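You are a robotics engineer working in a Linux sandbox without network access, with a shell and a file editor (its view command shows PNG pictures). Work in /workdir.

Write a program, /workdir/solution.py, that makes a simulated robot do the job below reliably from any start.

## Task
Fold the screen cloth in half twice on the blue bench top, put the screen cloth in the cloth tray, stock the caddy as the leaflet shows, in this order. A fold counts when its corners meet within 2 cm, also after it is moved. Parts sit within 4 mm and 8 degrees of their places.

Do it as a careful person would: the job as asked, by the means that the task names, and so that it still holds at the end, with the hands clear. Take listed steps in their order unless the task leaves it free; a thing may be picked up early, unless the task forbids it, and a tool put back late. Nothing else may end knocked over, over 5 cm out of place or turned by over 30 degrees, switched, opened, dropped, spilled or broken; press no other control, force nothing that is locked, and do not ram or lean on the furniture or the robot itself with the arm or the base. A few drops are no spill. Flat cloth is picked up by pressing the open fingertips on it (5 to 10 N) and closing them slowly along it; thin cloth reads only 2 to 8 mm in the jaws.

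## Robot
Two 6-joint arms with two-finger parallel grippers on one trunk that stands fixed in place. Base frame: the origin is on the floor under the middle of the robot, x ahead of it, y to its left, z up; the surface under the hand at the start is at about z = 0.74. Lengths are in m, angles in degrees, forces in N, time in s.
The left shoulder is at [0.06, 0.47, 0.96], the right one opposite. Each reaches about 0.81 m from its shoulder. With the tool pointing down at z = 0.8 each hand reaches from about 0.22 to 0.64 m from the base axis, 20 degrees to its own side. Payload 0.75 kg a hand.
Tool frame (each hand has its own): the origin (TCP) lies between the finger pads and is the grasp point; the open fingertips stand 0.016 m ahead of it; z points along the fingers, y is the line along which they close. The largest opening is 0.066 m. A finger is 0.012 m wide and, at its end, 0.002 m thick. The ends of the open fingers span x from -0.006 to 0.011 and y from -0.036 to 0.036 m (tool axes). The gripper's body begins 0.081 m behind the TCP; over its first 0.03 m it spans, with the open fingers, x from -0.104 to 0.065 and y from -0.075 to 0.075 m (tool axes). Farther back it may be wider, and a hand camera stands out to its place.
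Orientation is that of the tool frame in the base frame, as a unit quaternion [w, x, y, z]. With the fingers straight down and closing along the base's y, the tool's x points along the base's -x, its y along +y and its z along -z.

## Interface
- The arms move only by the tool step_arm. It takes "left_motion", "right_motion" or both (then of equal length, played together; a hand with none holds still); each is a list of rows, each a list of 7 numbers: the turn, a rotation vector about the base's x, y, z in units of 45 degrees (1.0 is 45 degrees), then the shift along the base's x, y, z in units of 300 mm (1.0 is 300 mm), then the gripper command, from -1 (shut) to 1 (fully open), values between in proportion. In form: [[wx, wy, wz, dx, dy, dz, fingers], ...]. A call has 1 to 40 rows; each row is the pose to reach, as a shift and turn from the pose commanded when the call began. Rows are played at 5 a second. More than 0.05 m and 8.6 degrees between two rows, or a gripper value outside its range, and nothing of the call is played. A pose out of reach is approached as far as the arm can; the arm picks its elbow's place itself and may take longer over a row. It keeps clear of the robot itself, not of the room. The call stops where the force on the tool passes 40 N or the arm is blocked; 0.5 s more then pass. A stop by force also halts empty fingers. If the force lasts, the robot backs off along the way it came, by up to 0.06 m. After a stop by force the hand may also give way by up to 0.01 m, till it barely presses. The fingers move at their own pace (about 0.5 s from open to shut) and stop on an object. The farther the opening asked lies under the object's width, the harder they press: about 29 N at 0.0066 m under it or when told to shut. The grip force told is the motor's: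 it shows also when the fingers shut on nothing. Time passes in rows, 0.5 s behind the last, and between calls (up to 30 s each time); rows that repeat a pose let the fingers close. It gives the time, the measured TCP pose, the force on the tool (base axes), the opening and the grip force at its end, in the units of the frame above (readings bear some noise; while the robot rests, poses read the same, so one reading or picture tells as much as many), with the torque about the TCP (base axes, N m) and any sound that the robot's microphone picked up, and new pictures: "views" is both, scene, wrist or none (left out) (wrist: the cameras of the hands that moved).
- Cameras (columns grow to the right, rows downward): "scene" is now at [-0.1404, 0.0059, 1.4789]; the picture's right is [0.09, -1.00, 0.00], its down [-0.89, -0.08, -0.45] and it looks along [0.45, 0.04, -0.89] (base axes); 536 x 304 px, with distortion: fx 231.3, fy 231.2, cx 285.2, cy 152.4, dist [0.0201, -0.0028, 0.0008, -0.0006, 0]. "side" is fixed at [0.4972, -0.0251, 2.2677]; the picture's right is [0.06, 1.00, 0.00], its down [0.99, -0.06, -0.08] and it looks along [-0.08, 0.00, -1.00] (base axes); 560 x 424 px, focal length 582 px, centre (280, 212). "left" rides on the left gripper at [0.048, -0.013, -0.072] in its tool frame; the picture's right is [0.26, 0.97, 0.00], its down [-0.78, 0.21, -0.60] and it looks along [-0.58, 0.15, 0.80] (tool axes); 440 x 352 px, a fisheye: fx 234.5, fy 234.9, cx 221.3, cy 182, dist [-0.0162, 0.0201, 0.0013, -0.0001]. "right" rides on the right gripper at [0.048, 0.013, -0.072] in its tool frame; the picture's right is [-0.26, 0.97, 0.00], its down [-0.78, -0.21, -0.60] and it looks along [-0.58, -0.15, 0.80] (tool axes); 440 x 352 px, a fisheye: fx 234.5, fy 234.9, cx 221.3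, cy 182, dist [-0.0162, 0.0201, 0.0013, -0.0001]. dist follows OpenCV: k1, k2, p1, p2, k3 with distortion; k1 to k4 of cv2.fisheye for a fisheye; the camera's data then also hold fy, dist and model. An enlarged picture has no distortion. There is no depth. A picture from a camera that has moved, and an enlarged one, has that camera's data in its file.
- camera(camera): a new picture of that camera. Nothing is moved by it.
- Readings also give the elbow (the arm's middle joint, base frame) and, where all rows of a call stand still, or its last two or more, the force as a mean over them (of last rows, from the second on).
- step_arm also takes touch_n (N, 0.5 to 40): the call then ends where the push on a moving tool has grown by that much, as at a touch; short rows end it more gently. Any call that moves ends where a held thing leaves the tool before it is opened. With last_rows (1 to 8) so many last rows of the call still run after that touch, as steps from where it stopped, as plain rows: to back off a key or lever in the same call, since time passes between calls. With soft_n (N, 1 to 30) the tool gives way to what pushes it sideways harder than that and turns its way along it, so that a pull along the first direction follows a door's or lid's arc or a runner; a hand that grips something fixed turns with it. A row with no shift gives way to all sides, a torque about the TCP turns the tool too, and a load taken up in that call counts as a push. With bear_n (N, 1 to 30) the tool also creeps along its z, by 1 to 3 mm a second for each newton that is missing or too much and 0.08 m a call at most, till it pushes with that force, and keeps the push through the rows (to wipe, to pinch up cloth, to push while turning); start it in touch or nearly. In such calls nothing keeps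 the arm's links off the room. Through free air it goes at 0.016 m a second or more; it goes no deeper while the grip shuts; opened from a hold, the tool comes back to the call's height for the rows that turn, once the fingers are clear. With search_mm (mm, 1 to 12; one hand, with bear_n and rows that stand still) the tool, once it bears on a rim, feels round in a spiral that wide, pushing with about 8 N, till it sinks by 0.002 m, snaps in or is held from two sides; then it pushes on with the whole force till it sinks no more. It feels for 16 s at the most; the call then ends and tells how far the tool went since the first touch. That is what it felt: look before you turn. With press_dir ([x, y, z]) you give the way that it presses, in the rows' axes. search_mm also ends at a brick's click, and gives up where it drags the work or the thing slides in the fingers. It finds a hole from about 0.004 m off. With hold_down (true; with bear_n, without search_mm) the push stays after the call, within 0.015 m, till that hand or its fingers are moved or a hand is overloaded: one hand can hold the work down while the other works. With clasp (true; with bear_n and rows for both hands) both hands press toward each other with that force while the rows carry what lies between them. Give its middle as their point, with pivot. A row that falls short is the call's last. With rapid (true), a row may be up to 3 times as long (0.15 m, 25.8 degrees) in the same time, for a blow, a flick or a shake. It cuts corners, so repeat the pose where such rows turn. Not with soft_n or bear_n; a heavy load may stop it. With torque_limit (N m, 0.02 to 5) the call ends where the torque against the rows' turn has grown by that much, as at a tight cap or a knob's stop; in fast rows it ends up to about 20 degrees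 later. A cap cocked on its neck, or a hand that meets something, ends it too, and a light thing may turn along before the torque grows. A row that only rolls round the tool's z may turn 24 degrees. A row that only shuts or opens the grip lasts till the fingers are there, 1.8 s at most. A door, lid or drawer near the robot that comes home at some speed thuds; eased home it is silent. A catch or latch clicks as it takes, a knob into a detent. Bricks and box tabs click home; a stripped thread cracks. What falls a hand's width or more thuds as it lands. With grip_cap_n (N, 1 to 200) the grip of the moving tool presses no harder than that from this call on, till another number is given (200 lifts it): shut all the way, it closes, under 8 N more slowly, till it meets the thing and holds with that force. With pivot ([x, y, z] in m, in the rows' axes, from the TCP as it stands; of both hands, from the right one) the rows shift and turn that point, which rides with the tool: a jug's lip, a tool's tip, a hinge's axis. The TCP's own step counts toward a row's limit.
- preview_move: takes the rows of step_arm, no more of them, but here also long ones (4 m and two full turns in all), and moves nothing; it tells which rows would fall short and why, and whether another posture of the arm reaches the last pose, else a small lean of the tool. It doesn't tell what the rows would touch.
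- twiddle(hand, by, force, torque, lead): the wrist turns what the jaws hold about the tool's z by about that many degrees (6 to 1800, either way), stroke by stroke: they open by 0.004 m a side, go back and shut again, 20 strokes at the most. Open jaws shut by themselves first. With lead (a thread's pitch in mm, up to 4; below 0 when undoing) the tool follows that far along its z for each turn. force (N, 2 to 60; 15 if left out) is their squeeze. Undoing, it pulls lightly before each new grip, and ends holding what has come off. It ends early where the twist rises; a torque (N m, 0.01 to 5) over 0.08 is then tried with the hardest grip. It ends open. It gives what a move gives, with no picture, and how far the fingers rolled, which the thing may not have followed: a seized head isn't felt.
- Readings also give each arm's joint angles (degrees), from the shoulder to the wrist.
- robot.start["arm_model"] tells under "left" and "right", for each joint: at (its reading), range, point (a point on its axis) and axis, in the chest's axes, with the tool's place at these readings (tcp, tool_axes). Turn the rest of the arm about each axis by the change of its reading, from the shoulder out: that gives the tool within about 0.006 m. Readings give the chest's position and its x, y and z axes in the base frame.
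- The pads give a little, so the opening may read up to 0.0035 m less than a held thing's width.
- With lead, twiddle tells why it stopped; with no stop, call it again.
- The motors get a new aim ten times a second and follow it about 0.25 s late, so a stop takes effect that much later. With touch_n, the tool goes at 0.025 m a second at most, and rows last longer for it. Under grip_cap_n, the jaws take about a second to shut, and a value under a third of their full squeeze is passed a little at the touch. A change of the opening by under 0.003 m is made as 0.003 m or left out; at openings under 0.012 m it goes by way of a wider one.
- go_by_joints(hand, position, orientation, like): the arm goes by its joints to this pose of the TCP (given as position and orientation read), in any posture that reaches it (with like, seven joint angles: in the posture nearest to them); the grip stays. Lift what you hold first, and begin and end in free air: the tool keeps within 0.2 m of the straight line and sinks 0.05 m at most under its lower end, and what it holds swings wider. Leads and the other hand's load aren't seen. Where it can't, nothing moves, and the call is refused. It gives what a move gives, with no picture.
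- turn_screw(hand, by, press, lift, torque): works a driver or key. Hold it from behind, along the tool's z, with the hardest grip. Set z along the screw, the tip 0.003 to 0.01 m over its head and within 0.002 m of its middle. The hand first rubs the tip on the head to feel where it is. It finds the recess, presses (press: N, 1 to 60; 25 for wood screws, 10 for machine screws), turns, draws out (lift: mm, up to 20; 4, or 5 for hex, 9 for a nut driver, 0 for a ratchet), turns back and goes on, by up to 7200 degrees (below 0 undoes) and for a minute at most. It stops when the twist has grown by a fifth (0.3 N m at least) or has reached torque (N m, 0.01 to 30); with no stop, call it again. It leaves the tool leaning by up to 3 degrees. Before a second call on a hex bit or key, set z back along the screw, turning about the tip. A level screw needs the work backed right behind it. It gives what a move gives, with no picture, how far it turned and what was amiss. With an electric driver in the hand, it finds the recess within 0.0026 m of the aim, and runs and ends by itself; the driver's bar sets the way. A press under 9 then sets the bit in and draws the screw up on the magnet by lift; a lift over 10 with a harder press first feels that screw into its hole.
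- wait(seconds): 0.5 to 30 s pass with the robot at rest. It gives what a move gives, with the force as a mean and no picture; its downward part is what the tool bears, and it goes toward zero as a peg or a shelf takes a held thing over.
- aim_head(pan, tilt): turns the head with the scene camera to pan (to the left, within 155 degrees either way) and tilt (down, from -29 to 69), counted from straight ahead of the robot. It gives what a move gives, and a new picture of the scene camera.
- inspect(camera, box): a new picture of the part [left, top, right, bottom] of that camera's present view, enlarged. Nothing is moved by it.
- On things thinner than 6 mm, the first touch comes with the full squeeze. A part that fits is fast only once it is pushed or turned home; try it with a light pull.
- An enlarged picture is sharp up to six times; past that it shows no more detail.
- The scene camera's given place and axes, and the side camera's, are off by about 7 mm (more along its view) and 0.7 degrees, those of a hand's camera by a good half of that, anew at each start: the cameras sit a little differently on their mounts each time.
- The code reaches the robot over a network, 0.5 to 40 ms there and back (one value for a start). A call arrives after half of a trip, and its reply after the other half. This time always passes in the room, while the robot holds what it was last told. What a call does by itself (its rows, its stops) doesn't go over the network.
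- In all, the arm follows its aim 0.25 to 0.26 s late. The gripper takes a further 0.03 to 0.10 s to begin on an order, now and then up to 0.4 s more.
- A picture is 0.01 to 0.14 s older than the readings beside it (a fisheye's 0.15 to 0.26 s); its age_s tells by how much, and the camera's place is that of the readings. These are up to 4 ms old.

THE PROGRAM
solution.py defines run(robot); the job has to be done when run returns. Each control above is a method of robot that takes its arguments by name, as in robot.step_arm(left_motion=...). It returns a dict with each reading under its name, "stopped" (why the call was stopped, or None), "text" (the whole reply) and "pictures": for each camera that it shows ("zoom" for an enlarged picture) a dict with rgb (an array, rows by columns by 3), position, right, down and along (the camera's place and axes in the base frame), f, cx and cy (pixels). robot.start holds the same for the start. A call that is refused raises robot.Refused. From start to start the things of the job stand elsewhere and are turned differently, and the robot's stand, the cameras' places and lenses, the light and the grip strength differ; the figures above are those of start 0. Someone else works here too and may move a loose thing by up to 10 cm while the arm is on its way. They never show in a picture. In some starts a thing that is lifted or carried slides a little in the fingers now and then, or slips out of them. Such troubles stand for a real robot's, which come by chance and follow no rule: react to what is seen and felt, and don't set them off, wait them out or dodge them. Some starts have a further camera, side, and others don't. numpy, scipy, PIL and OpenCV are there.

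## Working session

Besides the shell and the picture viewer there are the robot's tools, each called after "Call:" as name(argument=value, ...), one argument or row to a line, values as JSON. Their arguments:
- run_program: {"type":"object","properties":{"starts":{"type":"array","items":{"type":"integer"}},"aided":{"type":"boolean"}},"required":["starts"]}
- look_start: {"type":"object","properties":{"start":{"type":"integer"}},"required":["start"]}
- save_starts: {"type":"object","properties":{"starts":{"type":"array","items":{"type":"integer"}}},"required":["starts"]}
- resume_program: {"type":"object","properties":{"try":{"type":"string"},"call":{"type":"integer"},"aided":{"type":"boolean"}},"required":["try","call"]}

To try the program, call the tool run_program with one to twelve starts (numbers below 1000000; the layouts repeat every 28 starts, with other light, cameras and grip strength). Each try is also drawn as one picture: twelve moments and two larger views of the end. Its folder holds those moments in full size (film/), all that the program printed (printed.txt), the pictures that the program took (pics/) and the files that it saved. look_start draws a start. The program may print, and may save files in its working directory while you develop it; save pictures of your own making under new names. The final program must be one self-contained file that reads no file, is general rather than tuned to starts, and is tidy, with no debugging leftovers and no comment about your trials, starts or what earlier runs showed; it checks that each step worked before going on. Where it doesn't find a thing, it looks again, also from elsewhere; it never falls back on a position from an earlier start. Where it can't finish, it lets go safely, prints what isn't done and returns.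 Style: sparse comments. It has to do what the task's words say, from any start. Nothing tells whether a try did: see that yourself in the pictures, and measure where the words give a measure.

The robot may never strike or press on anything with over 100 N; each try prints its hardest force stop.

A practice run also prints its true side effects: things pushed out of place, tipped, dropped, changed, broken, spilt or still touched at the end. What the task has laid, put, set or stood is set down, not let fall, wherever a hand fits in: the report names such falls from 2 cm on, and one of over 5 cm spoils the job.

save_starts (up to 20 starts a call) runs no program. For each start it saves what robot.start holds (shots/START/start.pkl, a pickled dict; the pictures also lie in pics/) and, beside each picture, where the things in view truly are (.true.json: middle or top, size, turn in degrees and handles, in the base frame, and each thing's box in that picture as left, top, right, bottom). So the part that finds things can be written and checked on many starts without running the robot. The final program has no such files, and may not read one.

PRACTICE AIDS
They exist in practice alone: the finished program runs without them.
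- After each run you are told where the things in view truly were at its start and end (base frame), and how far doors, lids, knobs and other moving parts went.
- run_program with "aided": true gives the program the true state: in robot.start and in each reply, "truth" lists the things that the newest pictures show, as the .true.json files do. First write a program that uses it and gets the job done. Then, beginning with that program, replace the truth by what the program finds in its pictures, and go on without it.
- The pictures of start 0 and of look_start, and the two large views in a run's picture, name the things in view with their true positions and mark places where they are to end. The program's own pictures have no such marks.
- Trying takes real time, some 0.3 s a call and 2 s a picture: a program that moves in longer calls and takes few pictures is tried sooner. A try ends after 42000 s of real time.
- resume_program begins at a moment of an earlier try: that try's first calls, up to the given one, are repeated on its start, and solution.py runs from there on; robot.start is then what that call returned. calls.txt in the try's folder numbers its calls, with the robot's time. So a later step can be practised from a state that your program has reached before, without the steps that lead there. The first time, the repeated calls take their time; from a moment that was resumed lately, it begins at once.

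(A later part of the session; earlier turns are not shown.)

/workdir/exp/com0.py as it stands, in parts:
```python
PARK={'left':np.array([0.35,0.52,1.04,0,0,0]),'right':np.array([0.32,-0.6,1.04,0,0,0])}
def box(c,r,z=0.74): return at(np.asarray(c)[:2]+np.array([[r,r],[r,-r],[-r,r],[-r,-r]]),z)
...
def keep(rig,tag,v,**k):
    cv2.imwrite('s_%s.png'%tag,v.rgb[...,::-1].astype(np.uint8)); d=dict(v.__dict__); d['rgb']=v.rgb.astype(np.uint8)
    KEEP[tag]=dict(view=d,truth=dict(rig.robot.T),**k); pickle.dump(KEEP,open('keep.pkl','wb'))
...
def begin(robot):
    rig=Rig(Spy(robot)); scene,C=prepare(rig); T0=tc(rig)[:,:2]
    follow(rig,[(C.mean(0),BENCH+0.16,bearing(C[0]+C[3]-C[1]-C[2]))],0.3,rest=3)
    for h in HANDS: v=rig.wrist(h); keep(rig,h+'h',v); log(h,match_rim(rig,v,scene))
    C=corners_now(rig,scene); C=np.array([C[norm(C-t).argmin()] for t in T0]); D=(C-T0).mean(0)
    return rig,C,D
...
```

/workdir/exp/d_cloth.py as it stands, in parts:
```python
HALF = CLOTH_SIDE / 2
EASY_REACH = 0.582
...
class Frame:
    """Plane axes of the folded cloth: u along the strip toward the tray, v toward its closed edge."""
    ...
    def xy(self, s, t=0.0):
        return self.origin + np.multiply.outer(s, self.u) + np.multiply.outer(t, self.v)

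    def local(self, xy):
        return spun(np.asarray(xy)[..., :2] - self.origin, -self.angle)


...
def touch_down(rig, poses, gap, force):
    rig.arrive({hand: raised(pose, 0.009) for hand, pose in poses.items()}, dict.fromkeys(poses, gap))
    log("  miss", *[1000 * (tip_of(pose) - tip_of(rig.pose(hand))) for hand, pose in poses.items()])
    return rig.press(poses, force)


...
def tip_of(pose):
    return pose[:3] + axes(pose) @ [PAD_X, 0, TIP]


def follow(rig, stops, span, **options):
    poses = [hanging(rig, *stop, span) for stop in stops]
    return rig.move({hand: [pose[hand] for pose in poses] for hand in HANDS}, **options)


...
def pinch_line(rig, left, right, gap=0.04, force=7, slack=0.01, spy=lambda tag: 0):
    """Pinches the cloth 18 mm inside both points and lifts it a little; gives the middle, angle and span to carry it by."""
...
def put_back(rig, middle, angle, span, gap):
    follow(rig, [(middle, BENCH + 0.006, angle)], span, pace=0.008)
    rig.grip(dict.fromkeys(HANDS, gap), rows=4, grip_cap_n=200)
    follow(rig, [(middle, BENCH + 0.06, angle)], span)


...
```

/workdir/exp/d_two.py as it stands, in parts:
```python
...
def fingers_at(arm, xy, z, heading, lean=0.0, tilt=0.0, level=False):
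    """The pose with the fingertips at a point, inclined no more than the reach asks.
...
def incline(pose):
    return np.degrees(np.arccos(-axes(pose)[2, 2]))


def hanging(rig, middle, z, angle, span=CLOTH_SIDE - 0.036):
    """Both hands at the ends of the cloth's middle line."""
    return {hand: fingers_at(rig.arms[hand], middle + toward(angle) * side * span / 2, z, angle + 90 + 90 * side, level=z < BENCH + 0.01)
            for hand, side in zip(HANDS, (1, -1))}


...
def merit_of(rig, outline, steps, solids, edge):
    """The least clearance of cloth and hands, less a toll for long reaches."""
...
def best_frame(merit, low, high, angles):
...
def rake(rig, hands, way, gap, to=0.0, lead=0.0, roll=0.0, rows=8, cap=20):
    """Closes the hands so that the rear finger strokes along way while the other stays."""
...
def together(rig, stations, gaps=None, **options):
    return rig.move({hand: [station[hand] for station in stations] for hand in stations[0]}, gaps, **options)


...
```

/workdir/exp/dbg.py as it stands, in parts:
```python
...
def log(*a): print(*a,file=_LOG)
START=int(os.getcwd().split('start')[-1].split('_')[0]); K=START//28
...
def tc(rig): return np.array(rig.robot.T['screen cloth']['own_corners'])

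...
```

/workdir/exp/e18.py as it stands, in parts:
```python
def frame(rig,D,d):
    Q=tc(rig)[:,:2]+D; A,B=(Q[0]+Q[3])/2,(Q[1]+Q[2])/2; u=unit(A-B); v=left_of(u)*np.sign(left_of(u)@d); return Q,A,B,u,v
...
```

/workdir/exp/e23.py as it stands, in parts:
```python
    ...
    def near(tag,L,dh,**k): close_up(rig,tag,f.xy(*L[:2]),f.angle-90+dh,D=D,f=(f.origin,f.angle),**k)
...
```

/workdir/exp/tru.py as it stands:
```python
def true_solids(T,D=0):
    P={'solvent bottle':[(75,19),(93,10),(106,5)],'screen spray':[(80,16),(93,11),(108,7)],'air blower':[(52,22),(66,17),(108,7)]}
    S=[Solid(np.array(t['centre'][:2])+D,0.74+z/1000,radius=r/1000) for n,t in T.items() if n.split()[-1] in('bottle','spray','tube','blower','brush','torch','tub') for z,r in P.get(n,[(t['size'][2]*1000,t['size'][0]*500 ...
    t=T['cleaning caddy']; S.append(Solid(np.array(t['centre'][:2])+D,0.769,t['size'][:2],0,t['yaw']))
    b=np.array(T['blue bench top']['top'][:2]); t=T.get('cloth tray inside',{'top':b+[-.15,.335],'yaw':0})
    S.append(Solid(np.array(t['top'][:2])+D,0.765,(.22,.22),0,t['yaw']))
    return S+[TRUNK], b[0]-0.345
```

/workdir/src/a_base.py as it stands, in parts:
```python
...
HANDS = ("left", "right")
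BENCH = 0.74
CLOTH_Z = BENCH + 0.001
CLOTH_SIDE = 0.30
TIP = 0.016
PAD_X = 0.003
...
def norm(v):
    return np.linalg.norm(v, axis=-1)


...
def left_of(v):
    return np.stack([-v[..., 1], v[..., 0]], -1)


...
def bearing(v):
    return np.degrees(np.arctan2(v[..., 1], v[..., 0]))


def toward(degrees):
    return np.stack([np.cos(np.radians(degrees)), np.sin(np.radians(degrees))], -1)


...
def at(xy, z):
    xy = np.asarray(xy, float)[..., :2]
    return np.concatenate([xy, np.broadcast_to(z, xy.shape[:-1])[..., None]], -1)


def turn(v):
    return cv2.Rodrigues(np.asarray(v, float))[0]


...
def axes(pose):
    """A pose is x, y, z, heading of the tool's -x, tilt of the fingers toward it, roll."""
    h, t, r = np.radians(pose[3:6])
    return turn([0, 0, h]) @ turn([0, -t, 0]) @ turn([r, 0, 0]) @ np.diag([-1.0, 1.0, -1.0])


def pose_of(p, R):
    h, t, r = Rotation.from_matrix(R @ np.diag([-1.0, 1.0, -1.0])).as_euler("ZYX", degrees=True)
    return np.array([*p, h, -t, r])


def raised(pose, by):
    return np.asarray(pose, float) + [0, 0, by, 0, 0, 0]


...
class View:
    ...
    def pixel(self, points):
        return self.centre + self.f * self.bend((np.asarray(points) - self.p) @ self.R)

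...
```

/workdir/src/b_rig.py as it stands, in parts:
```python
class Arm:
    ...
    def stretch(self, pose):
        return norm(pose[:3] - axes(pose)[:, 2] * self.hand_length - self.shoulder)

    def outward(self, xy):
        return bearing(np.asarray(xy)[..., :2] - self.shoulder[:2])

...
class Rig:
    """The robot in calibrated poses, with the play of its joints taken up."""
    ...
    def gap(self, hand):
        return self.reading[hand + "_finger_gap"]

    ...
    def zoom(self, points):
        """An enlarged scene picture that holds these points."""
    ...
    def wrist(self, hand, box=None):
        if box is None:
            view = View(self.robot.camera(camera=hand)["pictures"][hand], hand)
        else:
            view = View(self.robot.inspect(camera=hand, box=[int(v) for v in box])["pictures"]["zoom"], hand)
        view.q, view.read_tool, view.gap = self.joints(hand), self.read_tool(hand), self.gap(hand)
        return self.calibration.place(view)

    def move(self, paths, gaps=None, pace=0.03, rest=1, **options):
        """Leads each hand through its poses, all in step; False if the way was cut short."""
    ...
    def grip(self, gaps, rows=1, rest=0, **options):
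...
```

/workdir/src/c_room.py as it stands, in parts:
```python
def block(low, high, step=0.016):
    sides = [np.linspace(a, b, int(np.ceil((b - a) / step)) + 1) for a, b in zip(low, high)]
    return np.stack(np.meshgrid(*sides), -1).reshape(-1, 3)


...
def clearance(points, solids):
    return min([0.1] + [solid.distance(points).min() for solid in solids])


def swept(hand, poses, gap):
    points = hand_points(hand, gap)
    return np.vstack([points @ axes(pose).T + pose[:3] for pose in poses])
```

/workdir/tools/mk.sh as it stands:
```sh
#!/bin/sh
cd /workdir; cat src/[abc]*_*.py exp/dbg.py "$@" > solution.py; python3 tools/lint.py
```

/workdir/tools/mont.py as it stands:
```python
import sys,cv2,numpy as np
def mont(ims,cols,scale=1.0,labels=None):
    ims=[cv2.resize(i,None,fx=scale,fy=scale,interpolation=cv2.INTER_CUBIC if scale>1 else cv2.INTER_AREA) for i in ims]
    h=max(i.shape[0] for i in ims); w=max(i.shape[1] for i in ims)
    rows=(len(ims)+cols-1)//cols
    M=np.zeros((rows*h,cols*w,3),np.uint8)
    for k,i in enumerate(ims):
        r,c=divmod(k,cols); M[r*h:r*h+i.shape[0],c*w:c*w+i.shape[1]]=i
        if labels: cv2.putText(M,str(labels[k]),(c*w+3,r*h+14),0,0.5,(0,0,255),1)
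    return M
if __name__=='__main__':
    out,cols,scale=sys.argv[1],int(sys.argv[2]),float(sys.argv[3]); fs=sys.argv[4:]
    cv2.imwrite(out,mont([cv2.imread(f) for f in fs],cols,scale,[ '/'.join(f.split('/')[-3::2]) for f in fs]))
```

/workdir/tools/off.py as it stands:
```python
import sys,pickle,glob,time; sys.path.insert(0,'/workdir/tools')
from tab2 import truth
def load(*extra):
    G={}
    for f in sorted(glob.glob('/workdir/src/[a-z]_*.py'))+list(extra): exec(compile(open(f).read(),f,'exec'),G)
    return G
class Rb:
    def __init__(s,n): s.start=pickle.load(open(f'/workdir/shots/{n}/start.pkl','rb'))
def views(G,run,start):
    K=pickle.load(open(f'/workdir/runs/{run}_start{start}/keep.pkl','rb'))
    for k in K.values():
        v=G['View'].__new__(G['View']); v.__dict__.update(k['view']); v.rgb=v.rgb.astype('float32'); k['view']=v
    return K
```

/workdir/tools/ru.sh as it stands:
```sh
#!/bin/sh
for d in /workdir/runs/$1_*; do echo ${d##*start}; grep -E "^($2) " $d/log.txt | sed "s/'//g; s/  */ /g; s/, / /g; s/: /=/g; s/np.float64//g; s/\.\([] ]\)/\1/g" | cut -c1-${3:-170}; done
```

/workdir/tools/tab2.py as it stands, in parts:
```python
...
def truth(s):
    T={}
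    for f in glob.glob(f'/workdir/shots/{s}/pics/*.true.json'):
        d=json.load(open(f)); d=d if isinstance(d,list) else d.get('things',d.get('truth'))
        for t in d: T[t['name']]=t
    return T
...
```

View /workdir/v/layouts.png

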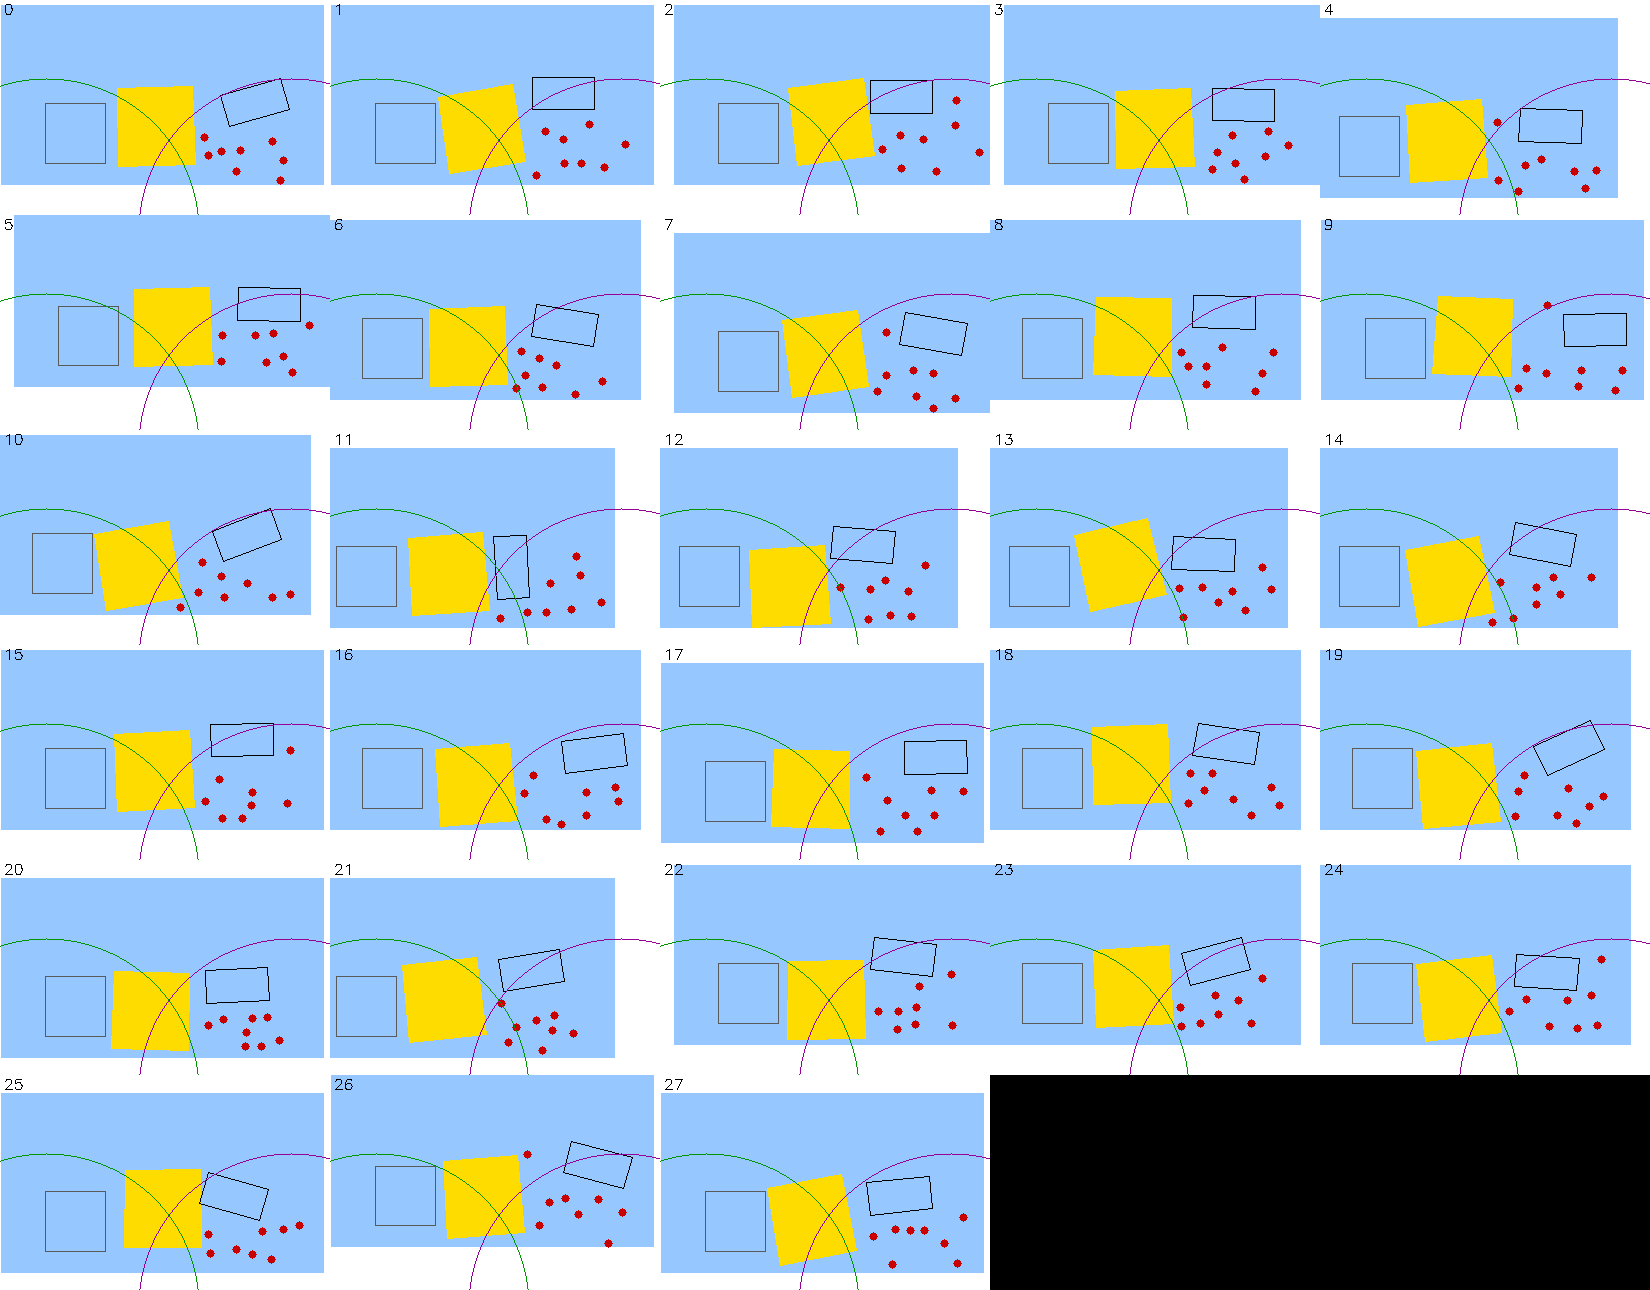

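```bash
cd /workdir
cat > tools/pl3.py <<'E'
from off import *
import numpy as np
G=load('/workdir/exp/d_cloth.py','/workdir/exp/d_two.py','/workdir/exp/tru.py'); globals().update(G)
def fa(arm,xy,z,heading,least=0):
    inward=-toward(arm.outward(xy)); given=axes([0,0,0,heading,0,0])
    for more in np.arange(least,62,2.):
        R=turn(at(left_of(inward)*np.radians(more),0))@given; tcp=at(xy,z+0.003)-R@[PAD_X,0,TIP]
        if norm(tcp-R[:,2]*arm.hand_length-arm.shoulder)<EASY_REACH: break
    return pose_of(tcp,R)
def merit(rig,f,S,edge,way,verbose=False):
    # way: side of the closed edge in v
    outline=f.xy(*block([-HALF,-0.08,0],[HALF,0.08,0],0.02)[:,:2].T)
    room=[clearance(at(outline,CLOTH_Z),S)+0.005,outline[:,0].min()-edge+0.005]
    if min(room)<0.005: return min(room)-1
    R=[fa(rig.arms['right'],f.xy(s,t*way),BENCH+z,f.angle) for s,t,z in((-.132,-.1,.175),(-.132,0,.065),(-.132,.07,.014),(0,.07,.11),(.08,.07,.07),(.125,.07,.02))]
    L=[fa(rig.arms['left'],f.xy(s,t*way),BENCH+z,f.angle+180) for s,t,z in((.132,-.1,.175),(.132,0,.065),(.132,.07,.014))]
    g=fingers_at(rig.arms['left'],f.xy(-.123,-.05*way),BENCH,f.angle+90*way,0,12,True)
    room+=[clearance(swept('right',R,0.02),S),clearance(swept('left',L,0.04),S),clearance(swept('left',[g],0.064),S)]
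    inc=[max(map(incline,R[:3])),incline(R[-1]),max(map(incline,L)),incline(g)]
    toll=sum(max(0,i-k)**2*3e-5 for i,k in zip(inc,(15,25,15,20)))+sum(max(0,rig.arms[h].stretch(p)-EASY_REACH) for h,p in(('right',R[-1]),('left',g)))
    if verbose: return ' '.join('%.0f'%i for i in inc)+' room '+' '.join('%.0f'%(1000*r) for r in room)
    return min(*room,0.03)-toll
for n in range(int(sys.argv[1]),28,2):
    T=truth(n); rig=Rig(Rb(n)); S,edge=true_solids(T); y=T['screen cloth']['centre'][1]; out=[n]
    for name,way,angles in(('F',-1,(-15,5,25,45)),('P',1,(150,170,190))):
        f,m=best_frame(lambda f:merit(rig,f,S,edge,way),[0.34,y-0.09],[0.5,y+0.06],angles)
        out+=['|',name,'%.2f %.2f %.0f m %.0f'%(*f.origin,f.angle,m*1000),merit(rig,f,S,edge,way,True)]
    print(*out,flush=True)
E
cd tools; (python3 pl3.py 0 > /tmp/p0 & python3 pl3.py 1 > /tmp/p1; wait); cat /tmp/p0 /tmp/p1 | sort -n
```

```text
0 | F 0.42 0.05 7 m 20 24 30 30 12 room 91 31 48 100 34 | P 0.42 0.07 181 m -31 60 0 0 12 room 97 37 36 46 66
1 | F 0.43 0.05 10 m 20 22 32 30 12 room 82 32 29 100 34 | P 0.43 0.10 173 m -31 60 0 0 12 room 62 34 36 39 54
2 | F 0.43 0.04 10 m 20 20 30 32 12 room 59 32 60 100 34 | P 0.42 -0.05 188 m -0 44 0 20 30 room 47 29 31 48 81
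3 | F 0.42 0.05 7 m 21 24 28 30 12 room 60 31 52 100 34 | P 0.41 -0.03 181 m -8 46 0 8 32 room 82 27 25 32 72
4 | F 0.41 0.05 23 m -3 10 34 22 12 room 11 51 1 39 3 | P 0.49 0.20 193 m -31 60 20 0 12 room 75 143 36 73 71
5 | F 0.47 0.06 0 m -5 34 34 42 12 room 68 30 72 100 59 | P 0.48 0.06 193 m -31 60 0 4 20 room 37 31 78 83 33
6 | F 0.42 0.08 3 m 9 34 32 22 12 room 57 27 23 82 30 | P 0.43 0.10 176 m -31 60 0 0 12 room 94 41 36 32 84
7 | F 0.42 -0.02 48 m 25 0 34 24 12 room 48 75 32 96 30 | P 0.40 -0.04 184 m -0 42 0 12 24 room 50 60 24 22 88
8 | F 0.43 0.05 10 m 20 22 32 30 12 room 42 32 35 66 34 | P 0.43 0.11 174 m -31 60 0 0 12 room 96 36 31 41 86
9 | F 0.42 0.07 3 m 19 30 30 26 12 room 89 31 32 100 34 | P 0.42 0.09 178 m -31 60 0 0 12 room 79 31 36 38 54
10 | F 0.44 0.08 17 m 8 24 46 24 12 room 32 33 26 100 34 | P 0.44 0.10 174 m -31 60 0 0 20 room 68 51 38 30 78
11 | F 0.39 0.11 10 m -11 32 36 14 12 room 5 47 4 14 1 | P 0.46 0.21 196 m -31 60 18 0 12 room 88 107 33 60 61
12 | F 0.40 0.08 8 m 2 28 30 20 12 room 17 60 8 15 13 | P 0.45 0.18 195 m -31 60 12 0 12 room 75 104 38 58 50
13 | F 0.41 0.07 3 m 13 30 26 24 12 room 44 69 23 37 23 | P 0.39 0.15 193 m -31 60 0 0 12 room 54 44 36 37 62
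14 | F 0.41 0.09 1 m 9 38 30 22 12 room 40 76 27 70 31 | P 0.44 0.18 193 m -31 60 8 0 12 room 81 86 35 44 51
15 | F 0.42 0.05 3 m 20 26 26 30 12 room 91 31 39 100 34 | P 0.43 0.11 170 m -31 60 2 0 15 room 41 35 34 39 46
16 | F 0.42 0.05 7 m 21 24 28 30 12 room 46 31 30 83 34 | P 0.44 0.10 173 m -31 60 0 0 18 room 105 46 37 51 78
17 | F 0.42 0.06 7 m 21 26 30 28 12 room 91 81 52 100 34 | P 0.39 -0.04 195 m 8 40 0 18 12 room 28 39 27 27 100
18 | F 0.42 0.07 5 m 17 30 32 26 12 room 91 33 29 94 36 | P 0.44 0.12 173 m -31 60 2 0 12 room 93 42 34 47 77
19 | F 0.42 0.09 3 m 13 36 34 22 12 room 91 31 30 100 34 | P 0.43 0.09 173 m -31 60 0 0 15 room 94 34 36 39 94
20 | F 0.42 0.06 10 m 21 24 32 28 12 room 88 78 33 100 30 | P 0.35 -0.04 176 m -6 30 0 4 21 room 12 11 1 0 100
21 | F 0.41 0.10 11 m -4 32 40 16 12 room 14 61 11 35 13 | P 0.46 0.22 188 m -31 60 24 0 12 room 98 116 31 61 69
22 | F 0.42 0.05 7 m 20 24 30 30 12 room 58 31 52 100 34 | P 0.42 -0.05 186 m -3 44 0 18 32 room 46 28 27 41 80
23 | F 0.42 0.07 3 m 17 32 30 26 12 room 65 31 34 83 34 | P 0.43 0.10 170 m -31 60 0 0 16 room 91 31 36 35 87
24 | F 0.42 0.05 3 m 20 26 26 30 12 room 39 31 34 67 34 | P 0.43 0.09 173 m -31 60 0 0 15 room 85 34 32 39 97
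25 | F 0.42 0.06 7 m 21 26 30 28 12 room 91 81 52 100 34 | P 0.34 -0.03 181 m -8 32 0 4 12 room 9 8 0 1 100
26 | F 0.47 0.05 0 m -5 34 34 42 12 room 82 30 51 76 85 | P 0.48 0.09 190 m -31 60 0 0 15 room 60 30 43 78 41
27 | F 0.42 0.06 7 m 21 26 28 28 12 room 87 77 48 100 30 | P 0.39 -0.04 184 m -4 40 0 12 23 room 39 53 17 15 100
```

```bash
cd /workdir && cat > exp/d_f.py <<'E'


def apart(poses, gaps):
    left, right = (swept(hand, [poses[hand]], gaps[hand]) for hand in HANDS)
    return cKDTree(left).query(right)[0].min()


def reaching(arm, xy, z, heading, least=0.0, lean=0.0, tilt=0.0):
    """The pose with the fingertips at a point, inclined toward the shoulder as far as the reach asks."""
    inward = -toward(arm.outward(xy))
    given = turn(at(toward(heading) * -np.radians(lean), 0)) @ axes([0, 0, 0, heading, tilt, 0])
    for more in np.arange(least, 56, 1.5):
        R = turn(at(left_of(inward) * np.radians(more), 0)) @ given
        tcp = at(xy, z + 0.005 * abs(R[2, 0])) - R @ [PAD_X, 0, TIP]
        if norm(tcp - R[:, 2] * arm.hand_length - arm.shoulder) < EASY_REACH:
            break
    return pose_of(tcp, R)


def hanging(rig, middle, z, angle, span=CLOTH_SIDE - 0.036):
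    """Both hands at the ends of the cloth's middle line."""
    place = (lambda *a: fingers_at(*a, level=True)) if z < BENCH + 0.01 else reaching
    return {hand: place(rig.arms[hand], middle + toward(angle) * side * span / 2, z, angle + 90 + 90 * side)
            for hand, side in zip(HANDS, (1, -1))}


LAYING = np.array([[0.105, 0.175], [0.100, 0.150], [0.075, 0.125], [0.0, 0.065], [-0.050, 0.028], [-0.075, 0.014]])


def closed_corner(rig, frame, s, t, z):
    return reaching(rig.arms["right"], frame.xy(s, t), BENCH + z, frame.angle, 24)


def open_corner(rig, frame, s, t, z, lean=0.0, splay=20):
    return fingers_at(rig.arms["left"], frame.xy(s, t), BENCH + z, frame.angle - 90, lean, splay, z < 0.01)


def strip_merit(rig, frame, solids, edge):
    outline = frame.xy(*block([-HALF, -0.08, 0], [HALF, 0.08, 0], 0.02)[:, :2].T)
    return merit_of(rig, outline, lambda: [
        (0.04, 15, [hanging(rig, frame.xy(0, t), BENCH + z, frame.angle) for t, z in LAYING[[0, 3, 5]]]),
        (0.02, 26, [{"right": closed_corner(rig, frame, s, -0.07, z)} for s, z in ((-0.132, 0.014), (0.08, 0.07), (0.125, 0.02))]),
        (0.064, 22, [{"left": open_corner(rig, frame, s, 0.05, 0)} for s in (-0.123, -0.1)]),
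        (0.03, 40, [{"left": open_corner(rig, frame, 0.12, 0.05, 0.02, 10)}])], solids, edge)


def plan_strip(rig, near, solids, edge):
    return best_frame(lambda f: strip_merit(rig, f, solids, edge), [0.36, near[1] - 0.09], [0.5, near[1] + 0.03], (0, 15, 30))


def first_fold(rig, left, right, frame, slack=0.01, **how):
    middle, angle, span = pinch_line(rig, left, right, slack=slack, **how)
    if min(map(rig.gap, HANDS)) < 0.001:
        return put_back(rig, middle, angle, span, 0.04)
    follow(rig, [(middle, BENCH + z, angle) for z in (0.04, 0.1, 0.175)], span, pace=0.015)
    gaps = [rig.gap(hand) for hand in HANDS]
    over = frame.xy(0, LAYING[0, 0])
    follow(rig, [(middle + (over - middle) * k, BENCH + 0.175, angle + (frame.angle - angle) * k)
                 for k in np.linspace(0.125, 1, 8)], span, pace=0.02, rest=6)
    follow(rig, [(frame.xy(0, t), BENCH + z, frame.angle) for t, z in LAYING[1:-1]], span, pace=0.012, rest=0)
    t, z = LAYING[-1]
    span += slack
    rig.move({"left": hanging(rig, frame.xy(0, t), BENCH + z, frame.angle, span)["left"],
              "right": closed_corner(rig, frame, -span / 2, t, z)}, pace=0.008)
    rig.grip({"left": 0.05}, rows=3, grip_cap_n=200)
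    rig.move({"left": [raised(rig.pose("left"), 0.05), hanging(rig, frame.xy(-0.03, 0.1), BENCH + 0.15, frame.angle, span)["left"]]})
    return gaps
E
cat > exp/e29.py <<'E'
mm=lambda a:' '.join('(%s)'%' '.join('%.0f'%(1000*v) for v in r) for r in a)
def park(rig):
    rig.move({h:[rig.pose(h)+[0,0.03*s,0.06,0,0,0],rig.pose(h)+[0,0.12*s,0.14,0,0,0],PARK[h]] for h,s in zip(HANDS,(1,-1))},pace=0.04)
def tips(rig,tag,h='left'):
    v=rig.wrist(h); p,R=v.tool; px=v.pixel(p+np.array([[x,y,z] for x in(0,0.02) for y in(-.04,.04) for z in(-.012,.02)])@R.T); half=v.size/2*np.clip((np.ptp(px,axis=0)/v.size).max(),1/6,1)
    m=np.clip((px.min(0)+px.max(0))/2,half,v.size-half); z=rig.wrist(h,np.r_[m-half,m+half]); cv2.imwrite('s_%s.png'%tag,z.rgb[...,::-1].astype(np.uint8))
def run(robot):
    rng=np.random.default_rng(START+29); ch=lambda *a:a[rng.integers(len(a))]
    rig,C,D=begin(robot); S,edge=true_solids(rig.robot.T,D); F=Frame(C.mean(0),bearing(C[0]+C[3]-C[1]-C[2]))
    f,m=plan_strip(rig,C.mean(0),S,edge); log('T plan',f.origin.round(2),round(f.angle),round(m*1000))
    g=first_fold(rig,(C[0]+C[3])/2-F.v*0.003,(C[1]+C[2])/2-F.v*0.003,f,gap=0.04,force=8)
    def look(tag,r=0.17,s=0,I=[3,0,1,2],z=0.75):
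        keep(rig,tag,rig.zoom(box(f.xy(s),r,z)),D=D,f=(f.origin,f.angle),I=I); t=rig.robot.T['screen cloth']; Q=tc(rig)[I]; L=np.c_[f.local(Q[:,:2]+D),Q[:,2]-0.741]; R=(L-L[0]*[1,1,0])
        return L,mm(R[1:])+' max %.0f top %.0f'%(1000*norm(Q[:,None]-Q).max(),t['top_z']*1000-740)
    L,_=look('c'); log('T f1',mm([L[1]-L[0],L[2]-L[3]]),mm(L[[0,3],:2]))
    if not g or np.abs(np.r_[L[1]-L[0],L[2]-L[3]]).max()>0.03: return
    roll,ramp=ch((0.5,0),(1.5,0),(1,2),(2.5,2)); force=ch(4,8); lead=ch(0.0,0.008); gap=0.065; off=0.004
    end=L[2:,0].min(); side=L[2:,1].min(); t0=side-0.022
    pose=open_corner(rig,f,end-off+gap/2,t0,0.002,-roll); log('T apart %.0f'%(1000*apart({'left':pose,'right':rig.pose('right')},{'left':gap,'right':0.003})))
    rig.move({'left':[open_corner(rig,f,end+0.08,t0+0.1,0.16),open_corner(rig,f,end+0.03,t0+0.02,0.07)]},{'left':gap})
    touch_down(rig,{'left':pose},gap,force); tips(rig,'k0'); p0=f.local(tip_of(rig.pose('left')))
    for k in range(3):
        rake(rig,['left'],f.u,gap*(1-k/3),gap*(1-(k+1)/3),lead*(k==0),ramp/3,rows=3); tips(rig,'k%d'%(k+1))
    p1=f.local(tip_of(rig.pose('left'))); g0=rig.gap('left')
    R0=f.local(tip_of(rig.pose('right')))
    def both(s,z,lean=0,ds=0,tl=None): return {'left':open_corner(rig,f,s+ds,t0-0.003 if tl is None else tl,z,lean),'right':closed_corner(rig,f,s,R0[1]+0.002,z)}
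    together(rig,[both(p1[0]-0.025,0.03,ds=0.025)],pace=0.01); tips(rig,'k4'); L1,_=look('l',0.1,-0.1)
    log('T take',roll,ramp,force,lead,mm([p0-[end,side],p1-[end,side]]),g0,rig.gap('left'),mm([L1[3]-L1[2]]))
    far=(L[0,0]+L[1,0])/2; tl=(L[0,1]+L[1,1])/2-0.022; lean=ch(5,25); short=ch(0.03,0.04)
    together(rig,[both(-0.07,0.075,ds=0.008),both(-0.01,0.10,lean*0.5)],pace=0.015,rest=3); tips(rig,'k5'); look('m',0.13,0,z=0.8)
    e=far-short; er=far-0.018
    together(rig,[both(er+d,z,lean*k,e-er,tl) for d,z,k in((-0.06,0.08,0.8),(-0.02,0.04,1),(0,0.016,1))],pace=0.012,rest=2); tips(rig,'k6'); L2,txt=look('n',0.11,0.075); log('T  held',lean,short,rig.gap('left'),txt)
    together(rig,[both(er+0.008,0.018,lean,e-er,tl)],{'left':0.03,'right':0.03},pace=0.003,grip_cap_n=200); tips(rig,'k7')
    together(rig,[both(er+0.03,0.022,lean,e-er+0.012,tl),both(er+0.035,0.07,lean,e-er+0.03,tl)],pace=0.008); park(rig)
    L,txt=look('g',0.11,0.075); log('T f2',txt)
E
tools/mk.sh exp/d_cloth.py exp/d_two.py exp/d_f.py exp/tru.py exp/com0.py exp/e29.py
```

```text
(no output)
```

Call:
run_program(
  starts=[29,31,37,43,45,47],
  aided=true,
)

```text
start 29: the program ran to its end; ended at 123 s after 76 calls; force stops 0; side effects: none; picture: runs/036_start29/film.png
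truly, at the start (base frame, m): screen cloth middle [0.454, 0.068, 0.741], its own corners [[0.282, 0.191, 0.741], [0.33, -0.103, 0.741], [0.624, -0.05, 0.742], [0.576, 0.234, 0.741]], 100% lying open; blue bench top top [0.585, 0.025, 0.74], turned -90.0 degrees; cloth tray inside top [0.435, 0.36, 0.744], turned -90.0 degrees; cleaning caddy middle [0.59, -0.249, 0.754], turned -90.0 degrees; solvent bottle middle [0.393, -0.485, 0.793], turned -72.0 degrees; screen spray middle [0.276, -0.143, 0.794], turned -8.0 degrees; finger cot tube middle [0.443, -0.179, 0.775], turned 6.0 degrees; air blower middle [0.414, -0.249, 0.794], turned -133.0 degrees; swab tube middle [0.472, -0.348, 0.783], turned 159.0 degrees; lens brush middle [0.32, -0.318, 0.78], turned 58.0 degrees; inspection torch middle [0.305, -0.407, 0.782], turned 4.0 degrees; sticker tub middle [0.323, -0.252, 0.769], turned -159.0 degrees; cloth tray middle [0.435, 0.36, 0.752], turned -90.0 degrees; leaflet middle [0.777, -0.223, 0.873], turned -90.0 degrees
truly, at the end (base frame, m): screen cloth middle [0.506, 0.097, 0.745], its own corners [[0.554, 0.175, 0.743], [0.525, 0.172, 0.761], [0.524, 0.167, 0.758], [0.554, 0.171, 0.741]], 22% lying open; blue bench top top [0.585, 0.025, 0.74], turned -90.0 degrees; cloth tray inside top [0.435, 0.36, 0.744], turned -90.0 degrees; cleaning caddy middle [0.59, -0.249, 0.754], turned -90.0 degrees; solvent bottle middle [0.393, -0.485, 0.793], turned -72.0 degrees; screen spray middle [0.276, -0.143, 0.794], turned -8.0 degrees; finger cot tube middle [0.443, -0.179, 0.775], turned 6.0 degrees; air blower middle [0.414, -0.249, 0.794], turned -133.0 degrees; swab tube middle [0.472, -0.348, 0.783], turned 159.0 degrees; lens brush middle [0.32,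 -0.318, 0.78], turned 58.0 degrees; inspection torch middle [0.305, -0.407, 0.782], turned 4.0 degrees; sticker tub middle [0.323, -0.252, 0.769], turned -159.0 degrees; cloth tray middle [0.435, 0.36, 0.752], turned -90.0 degrees

start 31: the program ran to its end; ended at 83 s after 40 calls; force stops 0; side effects: cs cloth is still touched; picture: runs/036_start31/film.png
truly, at the start (base frame, m): screen cloth middle [0.457, 0.018, 0.741], its own corners [[0.303, 0.163, 0.741], [0.311, -0.135, 0.741], [0.61, -0.122, 0.742], [0.6, 0.167, 0.741]], 100% lying open; blue bench top top [0.585, -0.025, 0.74], turned -90.0 degrees; cloth tray inside top [0.435, 0.31, 0.744], turned -90.0 degrees; cleaning caddy middle [0.546, -0.325, 0.754], turned -91.0 degrees; solvent bottle middle [0.39, -0.497, 0.793], turned -140.0 degrees; screen spray middle [0.364, -0.224, 0.794], turned -172.0 degrees; finger cot tube middle [0.261, -0.328, 0.775], turned -76.0 degrees; air blower middle [0.297, -0.207, 0.794], turned 120.0 degrees; swab tube middle [0.43, -0.283, 0.783], turned -7.0 degrees; lens brush middle [0.446, -0.42, 0.78], turned -14.0 degrees; inspection torch middle [0.323, -0.293, 0.782], turned -31.0 degrees; sticker tub middle [0.348, -0.408, 0.769], turned 25.0 degrees; cloth tray middle [0.435, 0.31, 0.752], turned -90.0 degrees
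truly, at the end (base frame, m): screen cloth middle [0.432, 0.045, 0.745], its own corners [[0.573, 0.134, 0.741], [0.278, 0.093, 0.743], [0.275, 0.09, 0.741], [0.557, 0.097, 0.741]], 49% lying open; blue bench top top [0.585, -0.025, 0.74], turned -90.0 degrees; cloth tray inside top [0.435, 0.31, 0.744], turned -90.0 degrees; cleaning caddy middle [0.546, -0.325, 0.754], turned -91.0 degrees; solvent bottle middle [0.39, -0.497, 0.793], turned -140.0 degrees; screen spray middle [0.364, -0.224, 0.794], turned -172.0 degrees; finger cot tube middle [0.261, -0.328, 0.775], turned -76.0 degrees; air blower middle [0.297, -0.207, 0.794], turned 120.0 degrees; swab tube middle [0.43, -0.283, 0.783], turned -7.0 degrees; lens brush middle [0.446, -0.42, 0.78], turned -14.0 degrees; inspection torch middle [0.323, -0.293, 0.782], turned -31.0 degrees; sticker tub middle [0.348, -0.408, 0.769], turned 25.0 degrees; cloth tray middle [0.435, 0.31, 0.752], turned -90.0 degrees; pack of surface wipes middle [0.855, 0.175, 0.766], turned -93.0 degrees; box of nitrile gloves middle [0.845, 0.445, 0.773], turned -88.0 degrees

start 37: the program ran to its end; ended at 118 s after 75 calls; force stops 0; side effects: none; picture: runs/036_start37/film.png
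truly, at the start (base frame, m): screen cloth middle [0.484, 0.059, 0.741], its own corners [[0.342, 0.216, 0.741], [0.327, -0.082, 0.741], [0.625, -0.092, 0.742], [0.638, 0.196, 0.741]], 100% lying open; blue bench top top [0.585, 0.025, 0.74], turned -90.0 degrees; cloth tray inside top [0.435, 0.36, 0.744], turned -90.0 degrees; cleaning caddy middle [0.507, -0.409, 0.754], turned -89.0 degrees; solvent bottle middle [0.352, -0.357, 0.793], turned -1.0 degrees; screen spray middle [0.339, -0.222, 0.794], turned 50.0 degrees; finger cot tube middle [0.291, -0.343, 0.775], turned -10.0 degrees; air blower middle [0.602, -0.226, 0.794], turned 103.0 degrees; swab tube middle [0.274, -0.485, 0.783], turned -42.0 degrees; lens brush middle [0.284, -0.113, 0.78], turned 97.0 degrees; inspection torch middle [0.351, -0.512, 0.782], turned 6.0 degrees; sticker tub middle [0.36, -0.142, 0.769], turned -89.0 degrees; leaflet middle [0.771, -0.227, 0.873], turned -97.0 degrees
truly, at the end (base frame, m): screen cloth middle [0.535, 0.079, 0.747], its own corners [[0.553, 0.172, 0.741], [0.594, 0.188, 0.747], [0.475, 0.048, 0.756], [0.566, 0.151, 0.741]], 26% lying open; blue bench top top [0.585, 0.025, 0.74], turned -90.0 degrees; cloth tray inside top [0.435, 0.36, 0.744], turned -90.0 degrees; cleaning caddy middle [0.507, -0.409, 0.754], turned -89.0 degrees; solvent bottle middle [0.352, -0.357, 0.793], turned -1.0 degrees; screen spray middle [0.339, -0.222, 0.794], turned 50.0 degrees; finger cot tube middle [0.291, -0.343, 0.775], turned -10.0 degrees; air blower middle [0.602, -0.226, 0.794], turned 103.0 degrees; swab tube middle [0.274, -0.485, 0.783], turned -42.0 degrees; lens brush middle [0.284, -0.113, 0.78], turned 97.0 degrees; inspection torch middle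 [0.351, -0.512, 0.782], turned 6.0 degrees; sticker tub middle [0.36, -0.142, 0.769], turned -89.0 degrees; cloth tray middle [0.435, 0.36, 0.752], turned -90.0 degrees; red lead middle [0.392, -0.915, 0.742]

start 43: the program ran to its end; ended at 71 s after 40 calls; force stops 0; side effects: none; picture: runs/036_start43/film.png
truly, at the start (base frame, m): screen cloth middle [0.467, 0.057, 0.741], its own corners [[0.309, 0.198, 0.741], [0.325, -0.099, 0.741], [0.623, -0.078, 0.742], [0.606, 0.21, 0.741]], 100% lying open; blue bench top top [0.585, 0.025, 0.74], turned -90.0 degrees; cloth tray inside top [0.435, 0.36, 0.744], turned -90.0 degrees; cleaning caddy middle [0.585, -0.282, 0.754], turned -89.0 degrees; solvent bottle middle [0.546, -0.467, 0.793], turned 120.0 degrees; screen spray middle [0.347, -0.14, 0.794], turned -118.0 degrees; finger cot tube middle [0.433, -0.196, 0.775], turned -109.0 degrees; air blower middle [0.339, -0.456, 0.794], turned -77.0 degrees; swab tube middle [0.383, -0.323, 0.783], turned 75.0 degrees; lens brush middle [0.282, -0.281, 0.78], turned -89.0 degrees; inspection torch middle [0.331, -0.317, 0.782], turned 164.0 degrees; sticker tub middle [0.282, -0.205, 0.769], turned 43.0 degrees
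truly, at the end (base frame, m): screen cloth middle [0.47, 0.058, 0.742], its own corners [[0.334, 0.205, 0.741], [0.328, -0.094, 0.741], [0.624, -0.079, 0.742], [0.59, 0.216, 0.741]], 96% lying open; blue bench top top [0.585, 0.025, 0.74], turned -90.0 degrees; cloth tray inside top [0.435, 0.36, 0.744], turned -90.0 degrees; cleaning caddy middle [0.585, -0.282, 0.754], turned -89.0 degrees; solvent bottle middle [0.546, -0.467, 0.793], turned 120.0 degrees; screen spray middle [0.347, -0.14, 0.794], turned -118.0 degrees; finger cot tube middle [0.433, -0.196, 0.775], turned -109.0 degrees; air blower middle [0.339, -0.456, 0.794], turned -77.0 degrees; swab tube middle [0.383, -0.323, 0.783], turned 75.0 degrees; lens brush middle [0.282, -0.281, 0.78], turned -89.0 degrees; inspection torch middle [0.331, -0.317, 0.782], turned 164.0 degrees; sticker tub middle [0.282, -0.205, 0.769], turned 43.0 degrees; cloth tray middle [0.435, 0.36, 0.752], turned -90.0 degrees; leaflet middle [0.766, -0.265, 0.873], turned -90.0 degrees; pack of surface wipes middle [0.855, 0.225, 0.766], turned -93.0 degrees

start 45: the program ran to its end; ended at 118 s after 77 calls; force stops 0; side effects: none; picture: runs/036_start45/film.png
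truly, at the start (base frame, m): screen cloth middle [0.397, 0.068, 0.741], its own corners [[0.251, 0.221, 0.741], [0.243, -0.077, 0.741], [0.542, -0.08, 0.742], [0.548, 0.209, 0.741]], 100% lying open; blue bench top top [0.535, 0.025, 0.74], turned -90.0 degrees; cloth tray inside top [0.385, 0.36, 0.744], turned -90.0 degrees; cleaning caddy middle [0.518, -0.411, 0.754], turned -89.0 degrees; solvent bottle middle [0.387, -0.519, 0.793], turned 156.0 degrees; screen spray middle [0.293, -0.296, 0.794], turned 68.0 degrees; finger cot tube middle [0.39, -0.396, 0.775], turned -9.0 degrees; air blower middle [0.233, -0.199, 0.794], turned 111.0 degrees; swab tube middle [0.442, -0.143, 0.783], turned 63.0 degrees; lens brush middle [0.293, -0.406, 0.78], turned -78.0 degrees; inspection torch middle [0.352, -0.225, 0.782], turned -46.0 degrees; sticker tub middle [0.233, -0.339, 0.769], turned -1.0 degrees; cloth tray middle [0.385, 0.36, 0.752], turned -90.0 degrees
truly, at the end (base frame, m): screen cloth middle [0.506, 0.051, 0.746], its own corners [[0.552, 0.13, 0.742], [0.525, 0.113, 0.772], [0.5, 0.115, 0.751], [0.554, 0.121, 0.742]], 22% lying open; blue bench top top [0.535, 0.025, 0.74], turned -90.0 degrees; cloth tray inside top [0.385, 0.36, 0.744], turned -90.0 degrees; cleaning caddy middle [0.518, -0.411, 0.754], turned -89.0 degrees; solvent bottle middle [0.387, -0.519, 0.793], turned 156.0 degrees; screen spray middle [0.293, -0.296, 0.794], turned 68.0 degrees; finger cot tube middle [0.39, -0.396, 0.775], turned -9.0 degrees; air blower middle [0.233, -0.199, 0.794], turned 111.0 degrees; swab tube middle [0.442, -0.143, 0.783], turned 63.0 degrees; lens brush middle [0.293, -0.406, 0.78], turned -78.0 degrees; inspection torch middle [0.352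, -0.225, 0.782], turned -46.0 degrees; sticker tub middle [0.233, -0.339, 0.769], turned -1.0 degrees; cloth tray middle [0.385, 0.36, 0.752], turned -90.0 degrees

start 47: the program ran to its end; ended at 127 s after 76 calls; force stops 0; side effects: none; picture: runs/036_start47/film.png
truly, at the start (base frame, m): screen cloth middle [0.407, 0.12, 0.741], its own corners [[0.243, 0.253, 0.741], [0.273, -0.043, 0.741], [0.57, -0.008, 0.742], [0.539, 0.279, 0.741]], 100% lying open; blue bench top top [0.585, 0.075, 0.74], turned -90.0 degrees; cloth tray inside top [0.435, 0.41, 0.744], turned -90.0 degrees; cleaning caddy middle [0.554, -0.308, 0.754], turned -65.0 degrees; solvent bottle middle [0.398, -0.307, 0.793], turned 50.0 degrees; screen spray middle [0.264, -0.337, 0.794], turned -171.0 degrees; finger cot tube middle [0.329, -0.388, 0.775], turned 166.0 degrees; air blower middle [0.293, -0.264, 0.794], turned 148.0 degrees; swab tube middle [0.291, -0.1, 0.783], turned -156.0 degrees; lens brush middle [0.447, -0.135, 0.78], turned -152.0 degrees; inspection torch middle [0.368, -0.442, 0.782], turned 43.0 degrees; sticker tub middle [0.385, -0.114, 0.769], turned -142.0 degrees; cloth tray middle [0.435, 0.41, 0.752], turned -90.0 degrees
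truly, at the end (base frame, m): screen cloth middle [0.497, 0.068, 0.747], its own corners [[0.511, 0.167, 0.741], [0.54, 0.178, 0.753], [0.437, 0.016, 0.756], [0.525, 0.144, 0.742]], 26% lying open; blue bench top top [0.585, 0.075, 0.74], turned -90.0 degrees; cloth tray inside top [0.435, 0.41, 0.744], turned -90.0 degrees; cleaning caddy middle [0.554, -0.308, 0.754], turned -65.0 degrees; solvent bottle middle [0.398, -0.307, 0.793], turned 50.0 degrees; screen spray middle [0.264, -0.337, 0.794], turned -171.0 degrees; finger cot tube middle [0.329, -0.388, 0.775], turned 166.0 degrees; air blower middle [0.293, -0.264, 0.794], turned 148.0 degrees; swab tube middle [0.291, -0.1, 0.783], turned -156.0 degrees; lens brush middle [0.447, -0.135, 0.78], turned -152.0 degrees; inspection torch middle [0.368, -0.442, 0.782], turned 43.0 degrees; sticker tub middle [0.385, -0.114, 0.769], turned -142.0 degrees; cloth tray middle [0.435, 0.41, 0.752], turned -90.0 degrees; red lead middle [0.392, -0.865, 0.742]
```

```bash
cd /workdir && tools/ru.sh 036 'T|STOP|SHORT' 200; python3 tools/mont.py v/m.png 4 0.9 runs/036_start29/s_k?.png runs/036_start37/s_k[0-4].png runs/036_start45/s_k[3-5].png
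```

```text
29
T plan [0.42 0.1 ] 5 9
T f1 (0 4 2) (-0 -1 2) (143 64) (-152 53)
T apart 14
T take 1 2 4 0.008 (29 -25) (64 -29) 0.0046 0.0046 (1 -2 1)
T held 25 0.04 0.0046 (0 4 2) (-33 -1 15) (-34 -3 12) max 37 top 41
T f2 (0 4 2) (-29 3 20) (-30 -1 17) max 35 top 23
31
T plan [0.42 0.06] 7 19
T f1 (21 35 0) (3 3 2) (134 21) (-146 50)
37
T plan [0.44 0.07] 21 1
T f1 (3 20 0) (-2 2 1) (148 28) (-145 50)
T apart 6
T take 2.5 2 8 0.0 (27 -21) (55 -27) 0.0108 0.0106 (-28 -3 -26)
T held 25 0.04 0.0105 (-5 24 0) (-49 4 19) (-120 -74 16) max 153 top 35
SHORT call 73 f reach approached as far as the arm can=row 4 (row 4=joint 2 at its end (1 is at the shoulder); short by 0.003 m and 0.0 degrees)
T f2 (-5 24 0) (39 25 6) (-122 -64 15) max 184 top 31
43
T plan [0.42 0.08] 6 15
STOP call 31 stopped in row 5 (left hand)=the held thing left the tool; the commanded pose is now the measured one
T f1 (-256 15 0) (-296 15 -1) (179 111) (183 -186)
45
T plan [0.42 0.05] 6 20
T f1 (-2 10 1) (-1 1 2) (147 50) (-152 47)
T apart 5
T take 0.5 0 8 0.0 (31 -26) (56 -30) 0.0056 0.0056 (-7 -3 -1)
T held 25 0.04 0.0056 (-2 10 3) (-40 -3 21) (-49 -8 23) max 54 top 34
T f2 (-1 9 1) (-30 -5 31) (-54 -1 10) max 55 top 32
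47
T plan [0.41 0.05] 26 -5
T f1 (-2 26 -1) (-1 8 1) (146 38) (-150 47)
T apart 7
T take 1 2 8 0.0 (29 -29) (52 -31) 0.0024 0.0024 (-37 -6 -26)
T held 25 0.03 0.0024 (-3 26 1) (-39 11 26) (-135 -77 16) max 168 top 36
T f2 (-3 27 0) (28 24 12) (-135 -77 15) max 192 top 31
```

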